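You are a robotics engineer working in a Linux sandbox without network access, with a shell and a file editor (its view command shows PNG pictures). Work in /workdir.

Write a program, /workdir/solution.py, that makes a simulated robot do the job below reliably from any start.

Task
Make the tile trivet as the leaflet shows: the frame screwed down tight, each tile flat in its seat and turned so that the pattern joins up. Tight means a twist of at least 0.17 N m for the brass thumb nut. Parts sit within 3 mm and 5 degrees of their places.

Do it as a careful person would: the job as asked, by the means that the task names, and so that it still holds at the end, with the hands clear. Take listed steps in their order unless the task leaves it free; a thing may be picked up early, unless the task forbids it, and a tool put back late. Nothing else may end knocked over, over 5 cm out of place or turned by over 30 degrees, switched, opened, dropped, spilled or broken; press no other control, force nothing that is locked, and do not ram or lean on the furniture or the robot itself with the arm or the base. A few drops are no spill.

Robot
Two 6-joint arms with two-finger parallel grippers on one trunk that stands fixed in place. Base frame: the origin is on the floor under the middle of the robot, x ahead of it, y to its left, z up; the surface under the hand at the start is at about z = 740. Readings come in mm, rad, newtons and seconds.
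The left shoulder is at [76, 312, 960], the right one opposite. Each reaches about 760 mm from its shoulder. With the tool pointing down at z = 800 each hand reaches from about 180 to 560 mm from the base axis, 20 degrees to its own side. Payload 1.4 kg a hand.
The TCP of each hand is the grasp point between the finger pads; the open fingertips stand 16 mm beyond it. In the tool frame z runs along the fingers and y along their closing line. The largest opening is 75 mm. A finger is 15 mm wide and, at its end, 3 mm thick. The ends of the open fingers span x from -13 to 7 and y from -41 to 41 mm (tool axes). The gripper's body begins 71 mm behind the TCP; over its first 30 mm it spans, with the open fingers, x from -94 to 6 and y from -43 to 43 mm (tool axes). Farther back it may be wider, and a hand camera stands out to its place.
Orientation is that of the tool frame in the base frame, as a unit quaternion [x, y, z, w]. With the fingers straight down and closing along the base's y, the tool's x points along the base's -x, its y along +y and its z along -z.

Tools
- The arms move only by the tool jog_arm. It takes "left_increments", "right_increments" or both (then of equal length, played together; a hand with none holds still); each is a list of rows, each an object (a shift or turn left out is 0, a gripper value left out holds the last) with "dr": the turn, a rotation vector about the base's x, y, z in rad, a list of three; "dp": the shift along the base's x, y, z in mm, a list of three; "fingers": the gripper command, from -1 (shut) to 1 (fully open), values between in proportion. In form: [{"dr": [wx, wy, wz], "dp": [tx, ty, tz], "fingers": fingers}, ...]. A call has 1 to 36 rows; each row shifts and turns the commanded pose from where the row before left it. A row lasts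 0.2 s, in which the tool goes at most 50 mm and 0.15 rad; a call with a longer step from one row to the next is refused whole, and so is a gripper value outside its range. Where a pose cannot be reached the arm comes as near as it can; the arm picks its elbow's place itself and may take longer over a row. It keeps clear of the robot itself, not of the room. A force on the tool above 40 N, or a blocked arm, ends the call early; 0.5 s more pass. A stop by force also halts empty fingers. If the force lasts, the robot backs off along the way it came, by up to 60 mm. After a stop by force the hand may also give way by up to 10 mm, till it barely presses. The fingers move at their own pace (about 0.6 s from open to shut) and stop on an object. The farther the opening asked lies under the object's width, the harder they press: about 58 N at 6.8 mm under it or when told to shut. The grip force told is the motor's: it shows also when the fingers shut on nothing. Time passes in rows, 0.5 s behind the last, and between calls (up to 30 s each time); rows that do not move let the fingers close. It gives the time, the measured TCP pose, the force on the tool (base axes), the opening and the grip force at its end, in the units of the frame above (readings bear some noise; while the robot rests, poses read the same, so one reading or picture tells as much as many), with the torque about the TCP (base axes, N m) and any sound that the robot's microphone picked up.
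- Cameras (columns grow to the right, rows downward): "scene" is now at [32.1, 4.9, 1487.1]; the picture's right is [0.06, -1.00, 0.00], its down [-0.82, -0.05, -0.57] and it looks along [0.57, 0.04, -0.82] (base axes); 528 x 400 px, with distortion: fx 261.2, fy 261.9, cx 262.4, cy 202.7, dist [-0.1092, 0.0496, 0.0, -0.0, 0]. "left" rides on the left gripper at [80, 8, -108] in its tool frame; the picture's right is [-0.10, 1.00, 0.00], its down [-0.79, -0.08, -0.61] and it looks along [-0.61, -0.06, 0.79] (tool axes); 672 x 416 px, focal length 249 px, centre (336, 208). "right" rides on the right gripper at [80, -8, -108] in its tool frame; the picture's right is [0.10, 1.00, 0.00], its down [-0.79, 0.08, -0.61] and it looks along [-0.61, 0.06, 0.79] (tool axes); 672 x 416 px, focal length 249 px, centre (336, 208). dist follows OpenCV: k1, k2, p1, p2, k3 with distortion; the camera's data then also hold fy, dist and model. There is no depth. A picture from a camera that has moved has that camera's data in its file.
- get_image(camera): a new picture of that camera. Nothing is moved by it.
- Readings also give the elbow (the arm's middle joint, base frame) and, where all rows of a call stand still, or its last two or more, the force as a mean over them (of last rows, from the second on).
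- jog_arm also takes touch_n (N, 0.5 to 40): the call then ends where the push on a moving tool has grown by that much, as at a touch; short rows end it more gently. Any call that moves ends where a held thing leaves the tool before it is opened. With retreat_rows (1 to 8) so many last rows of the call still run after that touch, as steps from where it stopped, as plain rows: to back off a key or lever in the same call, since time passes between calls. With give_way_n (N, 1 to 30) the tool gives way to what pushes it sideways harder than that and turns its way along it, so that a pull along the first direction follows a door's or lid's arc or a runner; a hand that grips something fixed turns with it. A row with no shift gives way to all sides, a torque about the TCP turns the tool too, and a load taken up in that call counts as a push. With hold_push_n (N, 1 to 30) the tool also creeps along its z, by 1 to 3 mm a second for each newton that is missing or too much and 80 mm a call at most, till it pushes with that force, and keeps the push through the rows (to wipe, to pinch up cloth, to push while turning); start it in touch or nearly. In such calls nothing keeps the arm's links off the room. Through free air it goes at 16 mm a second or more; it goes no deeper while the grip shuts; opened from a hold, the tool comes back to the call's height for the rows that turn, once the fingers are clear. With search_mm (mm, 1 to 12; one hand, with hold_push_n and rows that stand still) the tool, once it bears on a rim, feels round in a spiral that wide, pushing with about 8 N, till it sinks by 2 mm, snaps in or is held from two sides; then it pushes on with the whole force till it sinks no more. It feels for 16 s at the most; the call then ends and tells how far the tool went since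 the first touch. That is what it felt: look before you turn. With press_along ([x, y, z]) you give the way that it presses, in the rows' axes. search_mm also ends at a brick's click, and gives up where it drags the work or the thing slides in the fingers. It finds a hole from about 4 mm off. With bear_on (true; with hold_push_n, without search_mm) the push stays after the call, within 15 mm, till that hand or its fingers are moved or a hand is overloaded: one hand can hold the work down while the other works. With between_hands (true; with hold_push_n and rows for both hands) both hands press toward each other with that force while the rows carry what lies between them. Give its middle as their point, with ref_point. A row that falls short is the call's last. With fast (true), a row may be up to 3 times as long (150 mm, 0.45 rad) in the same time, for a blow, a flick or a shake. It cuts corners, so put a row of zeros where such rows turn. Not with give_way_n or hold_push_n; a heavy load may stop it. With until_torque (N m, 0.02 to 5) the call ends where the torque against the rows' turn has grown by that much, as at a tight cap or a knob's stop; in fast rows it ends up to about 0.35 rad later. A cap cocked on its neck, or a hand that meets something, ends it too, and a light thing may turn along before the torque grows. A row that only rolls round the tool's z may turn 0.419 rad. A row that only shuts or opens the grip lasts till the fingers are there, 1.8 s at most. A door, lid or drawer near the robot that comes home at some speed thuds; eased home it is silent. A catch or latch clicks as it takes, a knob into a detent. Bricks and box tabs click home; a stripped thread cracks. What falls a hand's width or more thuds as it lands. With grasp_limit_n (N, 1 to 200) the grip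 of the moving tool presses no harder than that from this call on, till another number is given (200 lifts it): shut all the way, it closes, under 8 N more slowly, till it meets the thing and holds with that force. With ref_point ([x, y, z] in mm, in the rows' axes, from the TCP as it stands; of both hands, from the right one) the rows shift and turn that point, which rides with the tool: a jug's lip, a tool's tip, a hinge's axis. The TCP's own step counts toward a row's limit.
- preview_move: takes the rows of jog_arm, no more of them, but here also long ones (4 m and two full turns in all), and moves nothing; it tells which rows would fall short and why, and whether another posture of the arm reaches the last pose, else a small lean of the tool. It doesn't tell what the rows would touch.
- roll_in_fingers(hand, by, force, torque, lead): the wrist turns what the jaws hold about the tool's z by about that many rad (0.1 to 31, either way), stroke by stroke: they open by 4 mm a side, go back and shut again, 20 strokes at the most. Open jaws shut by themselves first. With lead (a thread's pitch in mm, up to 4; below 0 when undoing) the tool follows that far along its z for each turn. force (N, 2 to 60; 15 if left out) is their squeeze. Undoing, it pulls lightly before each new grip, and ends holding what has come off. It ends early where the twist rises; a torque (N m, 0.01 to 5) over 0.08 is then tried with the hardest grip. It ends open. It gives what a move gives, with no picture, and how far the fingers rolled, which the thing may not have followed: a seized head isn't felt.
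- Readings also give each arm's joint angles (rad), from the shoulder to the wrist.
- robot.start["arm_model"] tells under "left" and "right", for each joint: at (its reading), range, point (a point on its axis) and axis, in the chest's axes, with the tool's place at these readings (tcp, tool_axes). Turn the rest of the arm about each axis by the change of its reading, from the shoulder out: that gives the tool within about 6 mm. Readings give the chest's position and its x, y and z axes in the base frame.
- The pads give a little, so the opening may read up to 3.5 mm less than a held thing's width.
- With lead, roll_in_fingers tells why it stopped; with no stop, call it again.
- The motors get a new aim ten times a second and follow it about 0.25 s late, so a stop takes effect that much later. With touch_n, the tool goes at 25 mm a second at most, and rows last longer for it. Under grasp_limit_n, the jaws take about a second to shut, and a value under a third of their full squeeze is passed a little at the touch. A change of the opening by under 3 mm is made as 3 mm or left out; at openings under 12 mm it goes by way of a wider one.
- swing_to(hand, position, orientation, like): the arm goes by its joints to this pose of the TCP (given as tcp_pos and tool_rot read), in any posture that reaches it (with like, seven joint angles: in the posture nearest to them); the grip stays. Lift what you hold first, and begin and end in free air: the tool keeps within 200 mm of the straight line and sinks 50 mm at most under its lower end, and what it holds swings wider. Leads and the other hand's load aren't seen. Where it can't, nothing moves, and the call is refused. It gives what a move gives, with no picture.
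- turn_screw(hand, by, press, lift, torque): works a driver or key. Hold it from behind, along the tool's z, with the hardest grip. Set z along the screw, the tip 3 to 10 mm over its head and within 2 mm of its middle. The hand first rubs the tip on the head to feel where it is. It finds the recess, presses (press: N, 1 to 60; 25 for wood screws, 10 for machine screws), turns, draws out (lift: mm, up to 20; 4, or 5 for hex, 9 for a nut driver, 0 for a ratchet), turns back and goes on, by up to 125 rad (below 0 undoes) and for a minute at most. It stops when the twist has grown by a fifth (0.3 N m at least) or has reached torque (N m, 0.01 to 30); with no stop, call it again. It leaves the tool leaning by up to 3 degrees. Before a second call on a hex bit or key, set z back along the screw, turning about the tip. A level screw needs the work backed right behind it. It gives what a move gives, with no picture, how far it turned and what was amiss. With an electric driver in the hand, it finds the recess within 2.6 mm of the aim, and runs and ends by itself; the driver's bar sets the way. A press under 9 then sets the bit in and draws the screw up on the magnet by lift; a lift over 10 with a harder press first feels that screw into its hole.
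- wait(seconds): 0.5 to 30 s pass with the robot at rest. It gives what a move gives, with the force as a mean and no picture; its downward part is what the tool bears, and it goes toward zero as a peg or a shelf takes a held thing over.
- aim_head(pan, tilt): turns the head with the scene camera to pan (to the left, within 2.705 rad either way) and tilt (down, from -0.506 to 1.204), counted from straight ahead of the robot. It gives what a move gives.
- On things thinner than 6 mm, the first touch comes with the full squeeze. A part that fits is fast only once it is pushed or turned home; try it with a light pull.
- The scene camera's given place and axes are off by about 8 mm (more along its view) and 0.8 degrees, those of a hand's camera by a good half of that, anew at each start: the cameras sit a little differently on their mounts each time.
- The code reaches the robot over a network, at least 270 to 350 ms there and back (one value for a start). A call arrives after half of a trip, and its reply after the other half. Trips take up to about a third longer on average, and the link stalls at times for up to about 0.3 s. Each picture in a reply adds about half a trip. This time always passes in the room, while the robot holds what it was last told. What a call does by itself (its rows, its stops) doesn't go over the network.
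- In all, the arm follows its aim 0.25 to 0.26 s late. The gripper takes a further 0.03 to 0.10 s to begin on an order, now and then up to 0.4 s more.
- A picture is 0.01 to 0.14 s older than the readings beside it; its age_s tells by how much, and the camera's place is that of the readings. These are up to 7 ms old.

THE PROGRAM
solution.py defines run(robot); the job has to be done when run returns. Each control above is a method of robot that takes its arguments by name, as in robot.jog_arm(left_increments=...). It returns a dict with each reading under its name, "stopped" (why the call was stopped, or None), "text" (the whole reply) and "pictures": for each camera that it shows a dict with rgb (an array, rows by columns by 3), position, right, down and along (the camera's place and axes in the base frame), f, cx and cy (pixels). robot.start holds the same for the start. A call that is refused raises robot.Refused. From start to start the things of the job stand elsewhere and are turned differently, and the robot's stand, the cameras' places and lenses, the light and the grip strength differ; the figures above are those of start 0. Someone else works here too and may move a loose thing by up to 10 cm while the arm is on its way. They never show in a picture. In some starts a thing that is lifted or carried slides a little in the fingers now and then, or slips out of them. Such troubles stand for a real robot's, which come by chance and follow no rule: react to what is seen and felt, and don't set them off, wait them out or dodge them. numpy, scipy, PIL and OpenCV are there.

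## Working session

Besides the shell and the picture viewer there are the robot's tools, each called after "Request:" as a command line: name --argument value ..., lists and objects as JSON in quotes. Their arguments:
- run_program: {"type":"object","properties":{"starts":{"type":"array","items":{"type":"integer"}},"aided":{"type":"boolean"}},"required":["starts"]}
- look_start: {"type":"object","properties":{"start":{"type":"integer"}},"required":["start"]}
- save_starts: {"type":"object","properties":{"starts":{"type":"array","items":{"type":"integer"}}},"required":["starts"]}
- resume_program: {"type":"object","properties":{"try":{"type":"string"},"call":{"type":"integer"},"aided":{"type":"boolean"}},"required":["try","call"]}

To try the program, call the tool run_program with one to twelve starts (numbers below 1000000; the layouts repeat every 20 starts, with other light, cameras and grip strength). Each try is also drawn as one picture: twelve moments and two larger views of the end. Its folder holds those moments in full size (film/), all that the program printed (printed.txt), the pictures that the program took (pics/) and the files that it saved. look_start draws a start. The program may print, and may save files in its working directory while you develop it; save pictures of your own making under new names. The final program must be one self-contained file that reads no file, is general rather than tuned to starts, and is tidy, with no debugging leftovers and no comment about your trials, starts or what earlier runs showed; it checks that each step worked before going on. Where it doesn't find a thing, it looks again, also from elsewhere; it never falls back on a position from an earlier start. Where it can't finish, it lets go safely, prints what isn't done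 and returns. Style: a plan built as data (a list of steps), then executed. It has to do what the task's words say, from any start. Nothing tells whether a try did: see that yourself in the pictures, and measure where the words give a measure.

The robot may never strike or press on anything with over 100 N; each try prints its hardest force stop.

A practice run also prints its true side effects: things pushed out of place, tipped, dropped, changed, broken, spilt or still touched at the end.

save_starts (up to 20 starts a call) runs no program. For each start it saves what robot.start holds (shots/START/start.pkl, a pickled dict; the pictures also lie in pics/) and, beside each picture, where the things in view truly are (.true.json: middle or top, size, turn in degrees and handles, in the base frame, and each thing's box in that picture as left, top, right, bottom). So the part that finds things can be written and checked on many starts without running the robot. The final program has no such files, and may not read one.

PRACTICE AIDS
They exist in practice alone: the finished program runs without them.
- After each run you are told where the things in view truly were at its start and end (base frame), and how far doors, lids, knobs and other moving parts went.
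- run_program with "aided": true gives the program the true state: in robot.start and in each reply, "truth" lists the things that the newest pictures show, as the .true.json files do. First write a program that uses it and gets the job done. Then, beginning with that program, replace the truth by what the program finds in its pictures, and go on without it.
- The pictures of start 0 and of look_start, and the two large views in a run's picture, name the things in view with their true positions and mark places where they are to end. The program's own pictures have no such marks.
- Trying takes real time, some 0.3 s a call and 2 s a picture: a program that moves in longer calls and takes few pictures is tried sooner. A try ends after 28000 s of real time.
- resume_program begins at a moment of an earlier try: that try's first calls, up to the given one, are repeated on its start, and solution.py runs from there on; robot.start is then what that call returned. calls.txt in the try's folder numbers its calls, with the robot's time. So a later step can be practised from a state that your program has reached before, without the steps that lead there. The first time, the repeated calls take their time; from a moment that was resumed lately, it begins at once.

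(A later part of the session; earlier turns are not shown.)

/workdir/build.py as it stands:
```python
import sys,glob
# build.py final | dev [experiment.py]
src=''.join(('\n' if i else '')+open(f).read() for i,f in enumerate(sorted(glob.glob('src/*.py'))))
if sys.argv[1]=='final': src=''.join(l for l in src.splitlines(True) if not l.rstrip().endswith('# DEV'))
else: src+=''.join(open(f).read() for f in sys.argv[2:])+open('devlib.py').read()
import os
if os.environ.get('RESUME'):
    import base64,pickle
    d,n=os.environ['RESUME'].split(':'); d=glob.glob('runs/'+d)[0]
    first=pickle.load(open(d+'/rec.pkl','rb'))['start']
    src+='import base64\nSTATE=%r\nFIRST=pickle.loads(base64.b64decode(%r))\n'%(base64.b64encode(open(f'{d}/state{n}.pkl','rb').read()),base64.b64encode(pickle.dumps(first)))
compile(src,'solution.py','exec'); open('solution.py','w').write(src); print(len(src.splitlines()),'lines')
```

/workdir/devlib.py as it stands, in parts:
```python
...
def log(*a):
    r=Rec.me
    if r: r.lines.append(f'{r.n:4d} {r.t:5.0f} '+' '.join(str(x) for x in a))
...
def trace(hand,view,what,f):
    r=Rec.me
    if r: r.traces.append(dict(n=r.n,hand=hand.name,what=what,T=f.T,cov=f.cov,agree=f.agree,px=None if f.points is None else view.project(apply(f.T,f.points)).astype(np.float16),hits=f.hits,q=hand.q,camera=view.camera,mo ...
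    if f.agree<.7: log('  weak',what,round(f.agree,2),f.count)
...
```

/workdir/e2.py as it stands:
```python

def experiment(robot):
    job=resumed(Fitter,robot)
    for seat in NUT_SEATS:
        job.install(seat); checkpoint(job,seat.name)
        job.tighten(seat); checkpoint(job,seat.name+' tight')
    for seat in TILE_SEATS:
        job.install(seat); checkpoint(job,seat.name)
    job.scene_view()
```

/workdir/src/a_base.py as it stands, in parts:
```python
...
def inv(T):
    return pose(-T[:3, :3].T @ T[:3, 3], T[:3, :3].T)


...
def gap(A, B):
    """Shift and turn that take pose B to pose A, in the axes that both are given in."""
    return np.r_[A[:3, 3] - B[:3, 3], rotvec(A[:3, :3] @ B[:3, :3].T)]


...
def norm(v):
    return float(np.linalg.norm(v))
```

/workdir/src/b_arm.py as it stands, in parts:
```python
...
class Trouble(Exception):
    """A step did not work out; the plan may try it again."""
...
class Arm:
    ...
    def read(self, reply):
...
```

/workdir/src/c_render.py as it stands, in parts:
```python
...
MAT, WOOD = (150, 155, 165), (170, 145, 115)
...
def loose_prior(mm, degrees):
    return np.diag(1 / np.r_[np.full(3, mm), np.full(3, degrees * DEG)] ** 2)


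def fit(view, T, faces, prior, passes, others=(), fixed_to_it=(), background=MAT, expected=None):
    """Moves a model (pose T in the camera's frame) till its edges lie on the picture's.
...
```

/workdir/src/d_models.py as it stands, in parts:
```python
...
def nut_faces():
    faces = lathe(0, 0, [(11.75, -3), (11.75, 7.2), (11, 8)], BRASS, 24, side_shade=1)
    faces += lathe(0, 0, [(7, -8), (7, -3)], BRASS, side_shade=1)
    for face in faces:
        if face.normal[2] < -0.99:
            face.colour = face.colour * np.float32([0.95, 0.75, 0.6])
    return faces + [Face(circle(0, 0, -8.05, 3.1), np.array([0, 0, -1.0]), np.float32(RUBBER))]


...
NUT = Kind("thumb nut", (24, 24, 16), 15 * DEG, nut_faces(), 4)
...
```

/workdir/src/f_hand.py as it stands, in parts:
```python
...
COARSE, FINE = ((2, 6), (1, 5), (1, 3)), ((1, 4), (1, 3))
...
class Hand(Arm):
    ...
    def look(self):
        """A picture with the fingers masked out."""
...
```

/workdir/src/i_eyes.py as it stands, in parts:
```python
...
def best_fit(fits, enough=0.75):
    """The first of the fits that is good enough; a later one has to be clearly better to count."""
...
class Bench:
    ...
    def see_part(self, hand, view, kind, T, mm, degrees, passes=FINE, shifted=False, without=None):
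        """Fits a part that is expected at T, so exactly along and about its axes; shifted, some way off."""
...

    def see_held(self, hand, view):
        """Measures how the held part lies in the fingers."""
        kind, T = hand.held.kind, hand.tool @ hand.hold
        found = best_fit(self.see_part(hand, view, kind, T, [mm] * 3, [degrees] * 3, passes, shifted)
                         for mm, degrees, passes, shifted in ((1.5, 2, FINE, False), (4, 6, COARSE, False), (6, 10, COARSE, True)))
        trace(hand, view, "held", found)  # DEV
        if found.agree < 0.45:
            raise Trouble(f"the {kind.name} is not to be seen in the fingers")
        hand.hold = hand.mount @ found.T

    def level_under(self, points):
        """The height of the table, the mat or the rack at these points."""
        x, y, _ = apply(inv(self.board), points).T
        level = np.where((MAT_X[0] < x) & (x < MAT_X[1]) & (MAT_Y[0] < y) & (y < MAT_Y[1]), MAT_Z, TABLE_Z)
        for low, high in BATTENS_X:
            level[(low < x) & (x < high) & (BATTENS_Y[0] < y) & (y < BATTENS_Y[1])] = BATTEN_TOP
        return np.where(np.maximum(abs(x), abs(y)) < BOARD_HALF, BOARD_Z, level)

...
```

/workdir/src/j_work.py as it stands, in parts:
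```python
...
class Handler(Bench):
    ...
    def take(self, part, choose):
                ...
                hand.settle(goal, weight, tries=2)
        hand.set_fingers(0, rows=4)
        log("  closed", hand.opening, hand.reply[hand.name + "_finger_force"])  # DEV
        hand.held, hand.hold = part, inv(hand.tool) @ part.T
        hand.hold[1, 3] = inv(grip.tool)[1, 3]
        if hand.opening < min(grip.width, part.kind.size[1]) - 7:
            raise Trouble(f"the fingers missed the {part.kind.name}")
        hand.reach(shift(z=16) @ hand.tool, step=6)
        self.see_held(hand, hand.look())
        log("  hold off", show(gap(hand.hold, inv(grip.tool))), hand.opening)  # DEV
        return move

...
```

View /workdir/v/o.png

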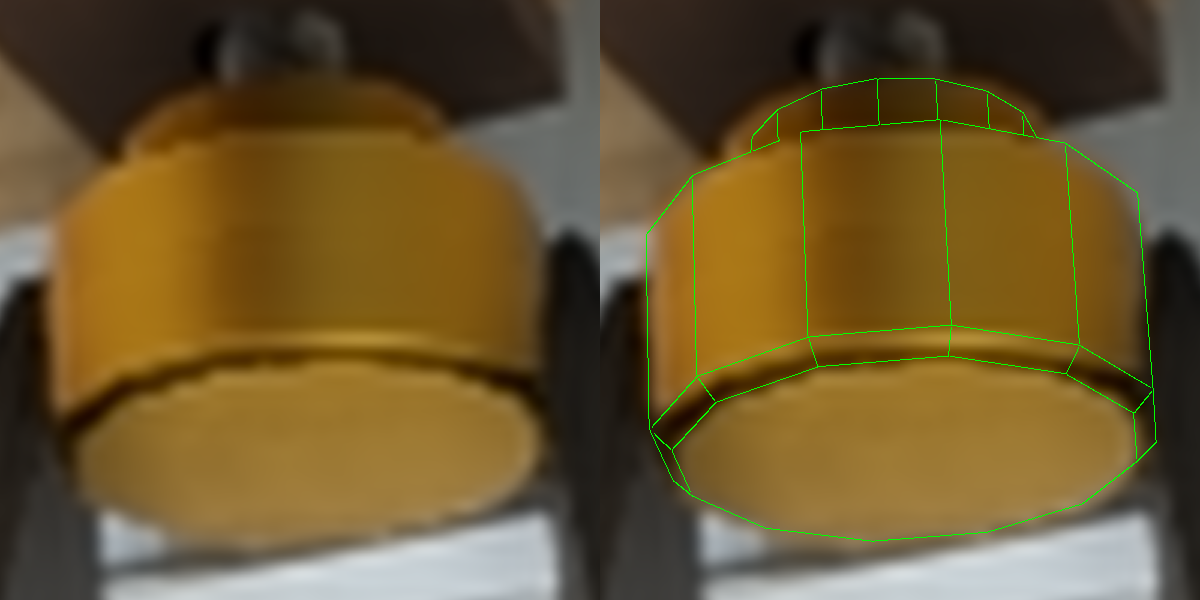

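```bash
cd /workdir; python3 - <<'E'
p='src/i_eyes.py'; s=open(p).read()
old=s[s.index("    def see_held"):s.index("    def level_under")]
s=s.replace(old,'''    def see_held(self, hand, view, anew=False):
        """Measures how the held part lies in the fingers; a nut's distance is only doubted once it has shifted."""
        kind, T = hand.held.kind, hand.tool @ hand.hold
        found = None
        if kind is NUT and not anew:
            guess = inv(hand.mount) @ hand.hold
            ray = np.r_[guess[:3, 3], 0, 0, 0] / norm(guess[:3, 3])
            found = fit(view, guess, NUT.faces, loose_prior(1, 0.05) + np.outer(ray, ray) / 0.02 ** 2, FINE, background=WOOD)
        if found is None or found.agree < 0.5 or norm(gap(found.T, guess)[:3]) > 0.8:
            found = best_fit(self.see_part(hand, view, kind, T, [mm] * 3, [degrees] * 3, passes, shifted)
                             for mm, degrees, passes, shifted in ((1.5, 2, FINE, False), (4, 6, COARSE, False), (6, 10, COARSE, True)))
        trace(hand, view, "held", found)  # DEV
        if found.agree < 0.45:
            raise Trouble(f"the {kind.name} is not to be seen in the fingers")
        hand.hold = hand.mount @ found.T

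''')
open(p,'w').write(s)
p='src/j_work.py'; s=open(p).read()
s=s.replace("""        self.see_held(hand, hand.look())
        log("  hold off\"""","""        self.see_held(hand, hand.look(), anew=True)
        log("  hold off\"""")
open(p,'w').write(s)
p='src/d_models.py'; s=open(p).read()
s=s.replace("[(7, -8), (7, -3)]","[(7.4, -8), (7.4, -3)]"); open(p,'w').write(s)
E
RESUME=013_start0:146 python3 build.py dev e2.py
```

```text
1862 lines
```

Request:
resume_program --try "013_start0" --call 146 --aided true

```text
start 0: the program ran to its end; ended at 877 s after 291 calls; force stops 0; side effects: none; picture: runs/022_start0/film.png
truly, at the start (base frame, mm): light frame rail middle [533.0, -143.0, 760.0], turned 0.0 degrees; light frame rail middle [533.0, -255.0, 760.0], turned 0.0 degrees; dark frame rail middle [533.0, -199.0, 760.0], turned 0.0 degrees; dark frame rail middle [533.0, -311.0, 760.0], turned 0.0 degrees; middle tile middle [466.0, 195.0, 754.0], turned 91.0 degrees; edge tile middle [364.0, 341.0, 746.0], turned -4.0 degrees; edge tile middle [505.0, 303.0, 754.0], turned -94.0 degrees; edge tile middle [530.0, 208.0, 754.0], turned -178.0 degrees; edge tile middle [631.0, 179.0, 754.0], turned -75.0 degrees; corner tile middle [528.0, 480.0, 752.0], turned -139.0 degrees; corner tile middle [490.0, 392.0, 754.0], turned -80.0 degrees; corner tile middle [691.0, 287.0, 754.0], turned 180.0 degrees; corner tile middle [574.0, 368.0, 754.0], turned -9.0 degrees; brass thumb nut middle [441.0, -407.0, 756.0], turned -55.0 degrees; brass thumb nut middle [512.0, -416.0, 756.0], turned 60.0 degrees; brass thumb nut middle [590.0, -398.0, 756.0], turned 38.0 degrees
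truly, at the end (base frame, mm): light frame rail middle [441.0, 24.0, 763.0], turned 90.0 degrees; light frame rail middle [623.0, 26.0, 763.0], turned 90.0 degrees; dark frame rail middle [533.0, -66.0, 763.0], turned 0.0 degrees; dark frame rail middle [532.0, 116.0, 764.0], turned 0.0 degrees; middle tile middle [465.0, 195.0, 754.0], turned 91.0 degrees; edge tile middle [364.0, 341.0, 746.0], turned -4.0 degrees; edge tile middle [504.0, 303.0, 754.0], turned -94.0 degrees; edge tile middle [529.0, 208.0, 754.0], turned -178.0 degrees; edge tile middle [630.0, 179.0, 754.0], turned -75.0 degrees; corner tile middle [527.0, 482.0, 752.0], turned -140.0 degrees; corner tile middle [489.0, 392.0, 754.0], turned -80.0 degrees; corner tile middle [690.0, 287.0, 754.0], turned 180.0 degrees; corner tile middle [573.0, 368.0, 754.0], turned -9.0 degrees; brass thumb nut middle [623.0, 116.0, 777.0], turned 1.0 degrees; brass thumb nut middle [624.0, -66.0, 782.0], turned -99.0 degrees; brass thumb nut middle [678.0, -418.0, 756.0], turned 6.0 degrees
truly, parts that move: hall door turns from 0 (shut) to 100 (open) degrees: 0 at the start, 0 to 0 on the way, 0 at the end
  File "solution.py", line 315, in twist
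    self.set_fingers(0, rows=1)
    ~~~~~~~~~~~~~~~~^^^^^^^^^^^
  File "solution.py", line 359, in set_fingers
    self.send([self.command] * rows, {0: opening}, **options)
    ~~~~~~~~~^^^^^^^^^^^^^^^^^^^^^^^^^^^^^^^^^^^^^^^^^^^^^^^^
  File "solution.py", line 1829, in _logged
    q0=self.q.copy(); e=self.boost.copy(); _send(self,c,*a,**k)
                                           ~~~~~^^^^^^^^^^^^^^^
  File "solution.py", line 246, in send
    raise Stopped(f"the {self.name} arm was {self.reply['stopped']}")
<run_path>.Stopped: the right arm was stopped in row 1 (right hand): the held thing left the tool; the commanded pose is now the measured one

calls 291 time 876.4 cpu 13
```

```bash
cd /workdir; grep -v "miss\|tip off" runs/022_start0/log.txt | cut -c1-150 | head -130
```

```text
   0     0 TAKE thumb nut right lean12 side0 az-15 tip[-4.4  0.  -2.5] to [330.   0.] cost6.7
   2   268   with right lean12 side0 az-15 tip[-4.4  0.  -2.5] to [330.   0.] cost6.7 [450.3 -399.4 752.2 | -0.0 -0.0 -0.0]
  16   285   closed 22.6 57.6
  18   287   hold off [-0.1 -0.4 -1.0 | -0.4 -0.3 0.1] 22.6
  23   302 TAKE thumb nut left lean33 side0 az-45 tip[-1.6  0.  -2.5] final cost3.7
  26   318   with left lean33 side0 az-45 tip[-1.6  0.  -2.5] final cost3.7 [330.2 -3.5 745.9 | -0.0 -0.0 44.9]
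  39   334   closed 22.3 57.7
  41   337   hold off [1.7 0.0 -1.4 | 0.5 -0.1 -0.3] 22.3
  41   337 INSERT far left nut drop 0 slant 0.0
  43   344   at [-2.1 0.2 11.4 | 0.4 0.7 0.4] hold [5.0 -0.0 13.3] 0.92
  45   346   at [1.0 0.1 12.7 | 0.4 -0.0 0.4] hold [5.0 -0.0 13.3] 0.92
  47   348   at [0.3 -0.1 8.0 | 0.4 0.3 0.4] hold [5.1 -0.1 13.3] 0.92
  47   348   wiggle
  50   354   at [0.6 -0.3 5.4 | 0.4 0.4 0.4] hold [5.0 -0.1 13.3] 0.92
  51   354   weak held 0.68 63
  51   354   at [0.6 -0.3 5.4 | 0.4 0.4 0.4] hold [5.0 -0.1 13.3] 0.92
  54   360   seated [0.8 -0.4 5.1 | -0.1 -0.1 -0.0] height 5.1 0.97 true brass  [623.0, 116.0, 783.0] yaw36.0 tilt0
  54   360 CHECKPOINT 54 far left nut
  54   360 TIGHTEN far left nut left 50 -55 lean 40
  56   364   nut [0.56, -0.04, 5.24] 0.96 true brass  [623.0, 116.0, 783.0] yaw36.0 tilt0
  58   368   nut [0.39, -0.07, 5.61] 1.0 true brass  [623.0, 116.0, 783.0] yaw36.0 tilt0
  61   376      load [-7.8, 0.3, 1.1] [-0.05, 0.01, 0.1]
  62   377   turned -105 False 22.3
  65   384   nut [0.42, -0.38, 5.14] 1.0 true brass  [623.0, 117.0, 783.0] yaw-70.0 tilt0
  70   396      load [-5.7, -0.2, 1.2] [-0.03, 0.31, 0.09]
  71   397   turned -105 False 22.3
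  74   404   nut [0.51, -0.67, 4.93] 1.0 true brass  [623.0, 117.0, 782.0] yaw-175.0 tilt0
  77   412      load [-7.9, 0.4, 0.9] [0.0, 0.21, 0.09]
  78   414   turned -104 False 22.3
  81   420   nut [0.46, -0.46, 4.66] 1.0 true brass  [623.0, 117.0, 782.0] yaw81.0 tilt0
  83   424 STOPPED stopped in row 4 (left hand): the torque grew by the amount asked; the commanded pose is now the measured one
  83   424   turned -8 True 22.3
  86   428   nut [0.72, -1.27, 4.69] 1.0 true brass  [623.0, 117.0, 782.0] yaw75.0 tilt0
  89   433 STOPPED stopped in row 4 (left hand): the torque grew by the amount asked; the commanded pose is now the measured one
  89   433   turned -8 True 22.6
  92   437   nut [0.68, -1.26, 4.7] 1.0 true brass  [623.0, 117.0, 782.0] yaw67.0 tilt0
  95   442 STOPPED stopped in row 4 (left hand): the torque grew by the amount asked; the commanded pose is now the measured one
  95   442   turned -6 True 22.6
  98   446   nut [0.69, -1.05, 4.67] 1.0 true brass  [623.0, 117.0, 782.0] yaw62.0 tilt0
 101   452 STOPPED stopped in row 4 (left hand): the torque grew by the amount asked; the commanded pose is now the measured one
 101   452   turned -8 True 22.3
 104   456   nut [0.61, -1.29, 4.69] 1.0 true brass  [623.0, 117.0, 782.0] yaw54.0 tilt0
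 109   469      load [-5.8, 0.6, -1.1] [-0.05, 0.27, 0.07]
 110   470   turned -103 False 22.6
 113   476   nut [0.6, -1.21, 4.4] 1.0 true brass  [623.0, 117.0, 782.0] yaw-48.0 tilt0
 115   484      load [-6.3, -0.1, -0.5] [0.0, 0.19, 0.11]
 116   485   turned -104 False 22.3
 119   491   nut [0.62, -1.26, 4.1] 1.0 true brass  [623.0, 117.0, 781.0] yaw-152.0 tilt0
 121   498      load [-6.8, -1.2, 0.8] [-0.03, 0.25, 0.09]
 122   499   turned -105 False 22.3
 125   506   nut [0.84, -1.1, 3.74] 0.96 true brass  [623.0, 117.0, 781.0] yaw105.0 tilt0
 129   516      load [-5.2, 0.4, 0.9] [-0.15, 0.35, 0.11]
 130   518   turned -104 False 22.6
 133   524   nut [0.67, -1.34, 3.51] 1.0 true brass  [623.0, 117.0, 781.0] yaw3.0 tilt0
 136   534      load [-5.5, -0.1, -0.1] [-0.12, 0.36, 0.06]
 137   535   turned -104 False 22.6
 140   541   nut [0.75, -1.34, 3.27] 0.98 true brass  [623.0, 117.0, 781.0] yaw-100.0 tilt0
 143   551      load [-6.4, -0.3, 0.1] [-0.03, 0.19, 0.07]
 144   552   turned -105 False 22.3
 147   559   nut [0.67, -1.38, 2.93] 0.99 true brass  [623.0, 117.0, 780.0] yaw156.0 tilt0
 149   566      load [-6.3, -0.7, -0.8] [-0.07, 0.24, 0.05]
 150   567   turned -105 False 22.6
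 153   574   nut [0.46, -1.09, 2.66] 0.94 true brass  [623.0, 117.0, 780.0] yaw53.0 tilt0
 156   583      load [-5.9, 0.3, 0.1] [-0.15, 0.26, 0.08]
 157   584   turned -105 False 22.3
 160   591   nut [0.67, -1.51, 2.32] 0.95 true brass  [623.0, 117.0, 780.0] yaw-51.0 tilt0
 162   599      load [-6.3, -0.9, 0.5] [-0.11, 0.31, 0.08]
 163   600   turned -104 False 22.6
 166   607   nut [0.5, -1.7, 2.13] 0.96 true brass  [623.0, 117.0, 779.0] yaw-155.0 tilt0
 169   616      load [-7.5, 0.3, 0.5] [-0.11, 0.02, 0.08]
 170   617   turned -105 False 22.6
 173   624   nut [0.54, -1.63, 1.81] 0.94 true brass  [623.0, 117.0, 779.0] yaw101.0 tilt0
 175   631      load [-6.0, -0.4, 0.2] [-0.08, 0.28, 0.08]
 176   632   turned -104 False 22.6
 179   639   nut [0.65, -1.55, 1.43] 0.91 true brass  [623.0, 117.0, 779.0] yaw-2.0 tilt0
 182   649      load [-0.9, -1.2, 0.9] [-0.13, 0.36, 0.08]
 183   650   turned -104 False 22.6
 186   656   nut [0.69, -1.68, 1.27] 0.89 true brass  [623.0, 117.0, 779.0] yaw-105.0 tilt0
 189   665      load [-6.8, -0.4, 0.5] [-0.11, 0.32, 0.12]
 190   666   turned -104 False 22.6
 193   673   nut [0.67, -1.6, 0.91] 0.95 true brass  [623.0, 117.0, 778.0] yaw152.0 tilt0
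 196   682      load [-6.1, 0.5, 0.0] [-0.14, 0.46, 0.11]
 197   683   turned -105 False 22.6
 200   690   nut [0.63, -1.57, 0.56] 0.91 true brass  [623.0, 118.0, 778.0] yaw48.0 tilt0
 202   698      load [-5.5, -0.6, -0.5] [-0.09, 0.33, 0.09]
 203   699   turned -105 False 22.6
 206   706   nut [0.7, -1.55, 0.35] 0.92 true brass  [623.0, 118.0, 778.0] yaw-56.0 tilt0
 208   713      load [-4.7, -1.0, 0.2] [-0.05, 0.31, 0.08]
 209   714   turned -105 False 22.6
 212   722   nut [0.89, -1.37, -0.17] 0.88 true brass  [623.0, 118.0, 777.0] yaw-160.0 tilt0
 216   733      load [-2.9, -0.7, 0.2] [-0.05, 0.29, 0.07]
 217   734   turned -105 False 22.6
 220   741   nut [0.6, -1.62, -0.15] 0.97 true brass  [623.0, 118.0, 777.0] yaw95.0 tilt0
 224   754 STOPPED stopped in row 16 (left hand): the torque grew by the amount asked; the commanded pose is now the measured one
 224   754   turned -91 True 22.6
 227   760   nut [0.77, -1.55, -0.47] 0.93 true brass  [623.0, 117.0, 777.0] yaw5.0 tilt0
 230   765 STOPPED stopped in row 3 (left hand): the torque grew by the amount asked; the commanded pose is now the measured one
 230   765   turned -4 True 22.3
 233   769   nut [1.0, -1.38, -0.62] 0.9 true brass  [623.0, 117.0, 777.0] yaw4.0 tilt0
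 237   776 STOPPED stopped in row 4 (left hand): the torque grew by the amount asked; the commanded pose is now the measured one
 237   776   turned -8 True 22.3
 240   781 CHECKPOINT 240 far left nut tight
 240   781 TAKE thumb nut right lean33 side0 az-15 tip[-1.6  0.  -2.5] final cost4.0
 243   791   with right lean33 side0 az-15 tip[-1.6  0.  -2.5] final cost4.0 [521.9 -407.5 753.5 | -0.0 -0.0 0.0]
 252   803   closed 22.3 58.2
 254   805   hold off [0.2 -0.1 -0.2 | 0.2 0.4 0.1] 22.3
 254   805 INSERT far right nut drop 0 slant 0.0
 256   812   at [-4.0 -3.3 16.5 | 0.1 0.7 -0.6] hold [3.4 -0.0 14.5] 0.9
 258   814   at [0.1 -0.1 11.5 | 0.3 -0.2 2.3] hold [3.5 -0.1 14.6] 0.89
 260   816   at [-0.3 -0.1 9.1 | 0.3 -0.1 2.3] hold [3.5 -0.1 14.6] 0.89
 260   816   wiggle
 263   822   at [0.7 -1.2 5.6 | -0.1 -0.2 2.6] hold [3.5 0.0 14.6] 0.9
 264   822   at [0.7 -1.2 5.6 | -0.1 -0.2 2.6] hold [3.5 0.0 14.6] 0.9
 267   828   seated [0.0 -1.4 6.0 | 0.0 -0.1 -0.0] height 6.0 0.98 true brass  [624.0, -65.0, 783.0] yaw108.0 tilt0
 267   828 CHECKPOINT 267 far right nut
 267   828 TIGHTEN far right nut right 50 -50 lean 40
 269   832   nut [0.25, 1.09, 4.94] 0.97 true brass  [624.0, -65.0, 783.0] yaw108.0 tilt0
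 271   835   nut [-0.18, 1.19, 5.0] 0.97 true brass  [624.0, -65.0, 783.0] yaw108.0 tilt0
 274   844      load [-3.3, -0.7, 2.0] [0.05, 0.03, 0.08]
 275   845   turned -99 False 22.6
 278   851   nut [0.28, 0.89, 4.86] 0.96 true brass  [624.0, -65.0, 783.0] yaw8.0 tilt0
 283   862      load [-7.6, -4.0, 2.7] [0.01, 0.05, 0.09]
 284   863   turned -100 False 22.9
 287   870   board again 0.27
 287   870   nut [0.02, 1.11, 4.84] 0.99 true brass  [624.0, -65.0, 782.0] yaw-90.0 tilt0
 291   876 STOPPED stopped in row 1 (right hand): the held thing left the tool; the commanded pose is now the measured one
 291   876 Traceback (most recent call last):
  File "solution.py", line 1835, in run
    try: (globals().get('experiment') or _run)(r)
         ~~~~~~~~~~~~~~~~~~~~~~~~~~~~~~~~~~~~~^^^
```

```bash
cd /workdir; wc -l src/*.py *.py
```

```text
    86 src/a_base.py
   278 src/b_arm.py
   374 src/c_render.py
   123 src/d_models.py
    66 src/e_spot.py
   125 src/f_hand.py
   215 src/g_route.py
    33 src/h_plan.py
   204 src/i_eyes.py
   263 src/j_work.py
     3 src/k_run.py
    12 build.py
    39 bun.py
    18 bun2.py
    24 bun3.py
    18 bunlib.py
    24 calib.py
    14 cmp.py
    70 devlib.py
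    10 e1.py
     9 e2.py
    28 e3.py
    26 ex1.py
    18 ex2.py
    27 ex3.py
    25 ex4.py
    20 ex5.py
    38 exlib.py
     5 hdr.py
    13 id.py
    27 kfit.py
    26 kin.py
    25 kin0.py
    17 lag.py
    14 mm.py
    74 models0.py
    14 mont.py
    32 nutcal.py
    20 off.py
    18 ov.py
  1862 solution.py
    22 t.py
    29 t2.py
    12 t3.py
    13 tr.py
    13 walls.py
    14 zoom.py
  4440 total
```

```bash
cd /workdir; cat src/a_base.py src/b_arm.py
```

```text
"""Builds the tile trivet: rails, thumb nuts and tiles, each guided by the hand cameras."""
import functools
import itertools
from dataclasses import dataclass, field

import cv2
import numpy as np
from numpy.lib.stride_tricks import sliding_window_view
from scipy.optimize import least_squares
from scipy.spatial import ConvexHull
from scipy.spatial.transform import Rotation

# ---------------------------------------------------------------- poses (4 x 4, mm)

DEG = np.pi / 180


def pose(p=(0, 0, 0), R=None):
    T = np.eye(4)
    T[:3, 3] = p
    if R is not None:
        T[:3, :3] = R
    return T


def shift(x=0.0, y=0.0, z=0.0):
    return pose((x, y, z))


def turn(x=0.0, y=0.0, z=0.0):
    return pose(R=cv2.Rodrigues(np.array([x, y, z], float))[0])


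def inv(T):
    return pose(-T[:3, :3].T @ T[:3, 3], T[:3, :3].T)


def apply(T, points):
    return np.asarray(points, float) @ T[:3, :3].T + T[:3, 3]


def rotvec(R):
    return Rotation.from_matrix(R[:3, :3]).as_rotvec()


def gap(A, B):
    """Shift and turn that take pose B to pose A, in the axes that both are given in."""
    return np.r_[A[:3, 3] - B[:3, 3], rotvec(A[:3, :3] @ B[:3, :3].T)]


def moved(T, d):
    """The inverse of gap: T shifted by d[:3] and turned about its own origin by d[3:]."""
    return pose(T[:3, 3] + d[:3], turn(*d[3:])[:3, :3] @ T[:3, :3])


def blend(A, B, t):
    return moved(A, gap(B, A) * t)


def swung(axis, angle, T):
    """T turned about the z axis of another pose."""
    return axis @ turn(z=angle) @ inv(axis) @ T


def eased(start, end, step):
    """Values that lead from start to end by about step, and by less at both ends."""
    count = int(abs(end - start) / step) + 2
    steps = np.r_[0.4, np.ones(count - 1), 0.4]
    return start + (end - start) * np.cumsum(steps) / steps.sum()


def yaw_of(T):
    return np.arctan2(T[1, 0] - T[0, 1], T[0, 0] + T[1, 1])


def tilt_of(T):
    return np.arccos(np.clip(T[2, 2], -1, 1))


def wrap(a, period=2 * np.pi):
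    return (a + period / 2) % period - period / 2


def norm(v):
    return float(np.linalg.norm(v))


# ---------------------------------------------------------------- arm geometry
# Joints: base yaw, shoulder, elbow, wrist pitch, wrist side, roll.

SIDE = {"left": 1.0, "right": -1.0}
UPPER_ARM, FOREARM, ELBOW_BEND = 264.0, float(np.hypot(245, 60)), float(np.arctan2(60, 245))
WRIST, HAND, TCP_OFFSET, SHOULDER_OFFSET = 74.05, 166.3, 44.0, 20.0
JOINT_LOW = np.array([-2.5, -1.5, 0.40, -1.53, -1.53, -2.05])
JOINT_HIGH = np.array([2.5, 2.05, 3.05, 1.53, 1.53, 2.05])
FINGERS_DOWN = turn(y=np.pi)
TIP = np.array([6.0, 0.0, 16.0])  # the corner of the fingertips that is lowest when the hand leans outward
FULL_OPENING = 75.0


def base_of(name):
    return np.array([60.0, 300.0 * SIDE[name], 960.0])


def forward(name, q):
    fore, lean = q[1] + q[2] - ELBOW_BEND, np.pi - q[1] - q[2] - q[3]
    out = SHOULDER_OFFSET + UPPER_ARM * np.sin(q[1]) + FOREARM * np.sin(fore) + WRIST * np.sin(lean)
    up = UPPER_ARM * np.cos(q[1]) + FOREARM * np.cos(fore) - WRIST * np.cos(lean)
    R = (turn(z=q[0]) @ turn(y=-lean) @ turn(x=q[4]) @ FINGERS_DOWN @ turn(z=q[5]))[:3, :3]
    return pose(base_of(name) + [out * np.cos(q[0]), out * np.sin(q[0]), up] + R @ [TCP_OFFSET, 0, HAND], R)


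def inverse(name, T):
    """Joint angles for a tool pose; the elbow comes out straight where the pose is too far away."""
    wrist = T[:3, 3] - T[:3, :3] @ [TCP_OFFSET, 0, HAND] - base_of(name)
    yaw = np.arctan2(wrist[1], wrist[0])
    local = turn(z=-yaw) @ T
    side, lean = np.arcsin(np.clip(local[1, 2], -1, 1)), np.arctan2(local[0, 2], -local[2, 2])
    roll = yaw_of((turn(y=-lean) @ turn(x=side) @ FINGERS_DOWN).T @ pose(R=local[:3, :3]))
    out = np.hypot(wrist[0], wrist[1]) - SHOULDER_OFFSET - WRIST * np.sin(lean)
    up = wrist[2] + WRIST * np.cos(lean)
    bend = np.arccos(np.clip((out ** 2 + up ** 2 - UPPER_ARM ** 2 - FOREARM ** 2) / (2 * UPPER_ARM * FOREARM), -1, 1))
    shoulder = np.arctan2(out, up) - np.arctan2(FOREARM * np.sin(bend), UPPER_ARM + FOREARM * np.cos(bend))
    elbow = bend + ELBOW_BEND
    return np.array([yaw, shoulder, elbow, np.pi - lean - shoulder - elbow, side, roll])


def joint_margin(q):
    return float(min((q - JOINT_LOW).min(), (JOINT_HIGH - q).min()))


def jacobian(pose_of, q):
    T = pose_of(q)
    return np.column_stack([gap(pose_of(q + 1e-5 * axis), T) / 1e-5 for axis in np.eye(6)])


def hand_pose(tip, azimuth, lean):
    """The tool pose with the fingertips' corner at tip, the fingers leaning toward the azimuth."""
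    return pose(tip) @ turn(z=azimuth) @ turn(y=-lean) @ FINGERS_DOWN @ pose(-TIP)


def bearing(name, point):
    d = np.asarray(point)[:2] - base_of(name)[:2]
    return np.arctan2(d[1], d[0])


def gravity_load(q):
    """The weight's moment on shoulder and elbow, as a share of that of the outstretched arm."""
    fore = np.sin(q[1] + q[2] - ELBOW_BEND)
    return np.array([0.55 * np.sin(q[1]) + 0.45 * np.sin(fore), fore])


# ---------------------------------------------------------------- moving a soft arm with friction

FRICTION = np.array([[7, 10, 14, 22, 19, 13], [7, 13, 19, 22, 19, 13]]) * 1e-3  # rad trailed, going up and down
LOAD_FRICTION = np.outer([28e-3, 36e-3], np.eye(6)[1])  # added at the shoulder under the full weight
RUNNING_FRICTION = np.array([3, 2, 2, 5, 6, 6]) * 1e-3  # added in long moves
BREAKAWAY = np.array([2.2, 1.45, 1.7, 1.6, 1.3, 1.45])  # the least pulse that moves a joint, over its friction
PULSE_GAIN = np.array([0.45, 0.7, 0.9, 0.5, 0.3, 0.38])  # how far it moves for what the pulse has beyond that
SCATTER = np.array([1.5, 3.5, 6.0, 2.5, 1.3, 1.3]) * 1e-3  # how exactly it makes a small step
LONGEST_PULSE = 0.016
STIFFNESS = np.array([80.0, 80.0, 80.0, 10.0, 10.0, 10.0]) * 1e3  # N mm / rad
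SHOULDER = np.eye(6)[1]
SUBSETS = [np.array(s) for s in itertools.product((False, True), repeat=6) if any(s)]


class Trouble(Exception):
    """A step did not work out; the plan may try it again."""


class Lost(Trouble):
    """A part is not where it was believed to be."""


class Stopped(Trouble):
    """A move ended early."""


class Arm:
    """One arm: its readings, its calibration, and moves that allow for the joints' friction."""

    def __init__(self, robot, name):
        self.robot, self.name = robot, name
        self.calibration = np.zeros(11)  # joint zeros, sag of shoulder and elbow, shift of the base
        self.boost = np.zeros((2, 6))  # what pulses have lacked lately, going up and down
        self.read(robot.start)
        self.command = self.q.copy()

    def read(self, reply):
        s = SIDE[self.name]
        a = np.array(reply[self.name + "_joint angles"])
        q = np.array([-s * a[0], a[1], a[3], a[4], s * (a[5] - np.pi / 2), -s * a[6]])
        told = pose(reply[self.name + "_tcp_pos"], Rotation.from_quat(reply[self.name + "_tool_rot"]).as_matrix())
        weight = 1 / np.array([0.1, 0.1, 0.1, 1e-3, 1e-3, 1e-3])
        J = jacobian(lambda j: forward(self.name, j), q) * weight[:, None]
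        self.q = q + np.linalg.solve(J.T @ J + np.eye(6) / 1e-3 ** 2, J.T @ (gap(told, forward(self.name, q)) * weight))
        self.opening = reply[self.name + "_opening"]
        self.reply = reply

    def true_pose(self, q, calibration=None):
        c = self.calibration if calibration is None else calibration
        return pose(c[8:]) @ forward(self.name, q + self.joint_errors(q, c))

    @staticmethod
    def joint_errors(q, c):
        return c[:6] + np.r_[0, c[6:8] * gravity_load(q), 0, 0, 0]

    @property
    def tool(self):
        return self.true_pose(self.q)

    def joints_for(self, T):
        q = inverse(self.name, pose(-self.calibration[8:]) @ T)
        return q - self.joint_errors(q - self.calibration[:6], self.calibration)

    def margin(self, T):
        """How far (rad) the joints stay from their ends, with the command that holds them there."""
        true_bend = inverse(self.name, pose(-self.calibration[8:]) @ T)[2]
        return min(joint_margin(self.joints_for(T)) - 0.03, true_bend - JOINT_LOW[2])

    def lead(self, q, direction):
        """How far the command has to run ahead of joints that move in these directions."""
        width = FRICTION + LOAD_FRICTION * abs(gravity_load(q)[0])
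        return direction * np.where(direction > 0, width[0], width[1])

    def send(self, commands, fingers=None, **options):
        """Plays joint commands as rows; fingers maps the index of a command to an opening."""
        rows, last = [], self.command
        for index, command in enumerate(commands):
            command = np.clip(command, JOINT_LOW, JOINT_HIGH)
            whole = gap(forward(self.name, command), forward(self.name, last))
            count = int(max(norm(whole[:3]) / 45, norm(whole[3:]) / 0.14)) + 1
            poses = [forward(self.name, q) for q in np.linspace(last, command, count + 1)]
            steps = [gap(b, a) for a, b in zip(poses, poses[1:])]
            new = [{"dp": d[:3].tolist(), "dr": d[3:].tolist()} for d in steps]
            if fingers and index in fingers:
                new[0]["fingers"] = float(np.clip(2 * fingers[index] / FULL_OPENING - 1, -1, 1))
            rows += new
            last = command
        self.command = last
        for first in range(0, len(rows), 36):
            self.read(self.robot.jog_arm(**{self.name + "_increments": rows[first:first + 36]}, **options))
            if self.reply["stopped"]:
                self.command = self.q.copy()
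                raise Stopped(f"the {self.name} arm was {self.reply['stopped']}")

    def take_command(self):
        """Sets the commanded pose anew, a little above where the hand is: stops and fixed things shift it."""
        self.command = self.q.copy()
        for lift in (10, 30, 0):
            q = np.clip(inverse(self.name, shift(z=lift) @ forward(self.name, self.q)), JOINT_LOW + 0.05, JOINT_HIGH - 0.05)
            T = forward(self.name, q)
            try:
                self.read(self.robot.swing_to(hand=self.name, position=T[:3, 3].tolist(),
                                              orientation=Rotation.from_matrix(T[:3, :3]).as_quat().tolist()))
            except self.robot.Refused:
                continue
            self.command = q
            return

    def leading(self, path, start):
        """Commands that make the joints follow the path from start on."""
        steps = np.diff([start] + list(path), axis=0)
        running = RUNNING_FRICTION * np.clip(np.abs(steps).sum(0) / 0.12, 0, 1)
        directions = np.clip(steps / 1.5e-3, -1, 1)
        return [q + self.lead(q, direction) + running * direction for q, direction in zip(path, directions)]

    def line(self, start, goal, step=40.0, spin=0.13):
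        """Joint waypoints along a straight line of the tool, slower toward its end."""
        whole = gap(goal, start)
        count = max(norm(whole[:3]) / step, norm(whole[3:]) / spin, 1e-3)
        ease = [count - left for left in (0.75, 0.2) if left < count]
        marks = (list(np.linspace(0, ease[0], int(np.ceil(ease[0])) + 1)[1:-1]) if ease else []) + ease + [count]
        return [self.joints_for(blend(start, goal, mark / count)) for mark in marks]

    def follow(self, path, opening=None, opening_at=0):
        """Runs along joint waypoints and leaves the command where it holds the joints still."""
        commands = self.leading(path, self.q)
        self.boost *= 0.8
        self.send(commands + [commands[-1]] * 2 + [path[-1]], None if opening is None else {opening_at: opening})

    def nudge(self, change):
        """A small step of some joints while the others stay stuck: a short pulse that just frees them."""
        start, direction = self.q, np.sign(change)
        if np.abs(change).max() > LONGEST_PULSE:
            return self.follow([start + change])
        ways = np.array([direction > 0, direction < 0])
        pulse = BREAKAWAY * self.lead(start, direction) + 0.85 * change / PULSE_GAIN + direction * (self.boost * ways).sum(0)
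        self.send([start + pulse, start + change])
        short = (start + 0.85 * change - self.q) * direction
        self.boost = np.clip(self.boost + ways * np.clip(0.5 * short / PULSE_GAIN, -4e-3, 4e-3), -8e-3, 14e-3)

    def fall(self, part):
        """How something in the hand moves for each mm that the shoulder alone lifts it."""
        way = gap(self.true_pose(self.q + 1e-4 * SHOULDER) @ part, self.tool @ part)
        return way / way[2]

    def sink(self, depth):
        """Lowers the hand with the shoulder alone: how far is not exact, but the way is."""
        self.follow([self.q + SHOULDER * depth / norm(self.tool[:2, 3] - base_of(self.name)[:2])])

    def wiggle(self, press, sway, turns=2):
        """Bears down with so many newtons and sways the wrist in a circle, so that a part finds its way."""
        start, out = self.q, norm(self.tool[:2, 3] - base_of(self.name)[:2])
        down = self.lead(start, SHOULDER) + SHOULDER * press * out / STIFFNESS[1]
        width = self.lead(start, np.ones(6)) * 1.25 + sway / np.array([np.inf, np.inf, np.inf, 240, 170, 250])
        angles = np.arange(8 * turns) * np.pi / 4
        rounds = [start + down + width * [0, 0, 0, np.cos(a), np.sin(a), np.sin(1.5 * a)] for a in angles]
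        self.send(rounds + [start + down] * 2 + [start])
        self.send([self.q])

    def twist(self, axis, angle, torque):
        """Grips and turns about an axis, bearing down a little; gives the angle, and whether a twist ended it."""
        self.set_fingers(0, rows=1)
        start = self.tool
        path = [self.joints_for(shift(z=-min(2, 3 * abs(a))) @ swung(axis, a, start)) for a in eased(0, angle, 0.125)]
        commands = self.leading(path, self.q)
        try:
            self.send(commands + [commands[-1]], until_torque=torque)
        except Stopped:
            stopped = True
        else:
            stopped = False
            log("     load", self.reply[self.name + "_contact_force"], self.reply[self.name + "_wrist_torque"])  # DEV
            self.send([self.q])
        return angle / 2 + wrap(yaw_of(self.tool @ inv(start)) - angle / 2), stopped

    def best_step(self, goal, part, weight):
        """The joint step expected to leave the least weighted error of a point that the hand carries."""
        error = weight @ gap(goal @ part, self.tool @ part)
        J = weight @ jacobian(lambda q: self.true_pose(q) @ part, self.q)
        noise = (J ** 2).sum(0) * SCATTER ** 2
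        best = (error @ error, np.zeros(6))
        for used in SUBSETS:
            A = J[:, used]
            step = np.linalg.solve(A.T @ A + np.eye(used.sum()) * 0.03 / 0.03 ** 2, A.T @ error)
            cost = norm(error - A @ step) ** 2 + noise[used].sum()
            if cost < best[0]:
                best = (cost, np.zeros(6))
                best[1][used] = step
        return best[1]

    def miss(self, goal, part, weight):
        return float(np.abs(weight @ gap(goal @ part, self.tool @ part)).max())

    def settle(self, goal, weight, part=pose(TIP), tries=5):
        """Brings the tool to the goal, going by the readings, till the weighted error is under one."""
        for _ in range(tries):
            if self.miss(goal, part, weight) < 1:
                return True
            step = self.best_step(goal, part, weight)
            if not step.any():
                break
            self.nudge(step)
        return self.miss(goal, part, weight) < 1

    def set_fingers(self, opening, rows=3, **options):
        self.send([self.command] * rows, {0: opening}, **options)


def tolerance(frame, mm, degrees):
    """Weights for errors, from what is allowed along and about the axes of a frame."""
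    return np.diag(1 / np.r_[mm, np.array(degrees) * DEG]) @ np.kron(np.eye(2), frame[:3, :3].T)
```

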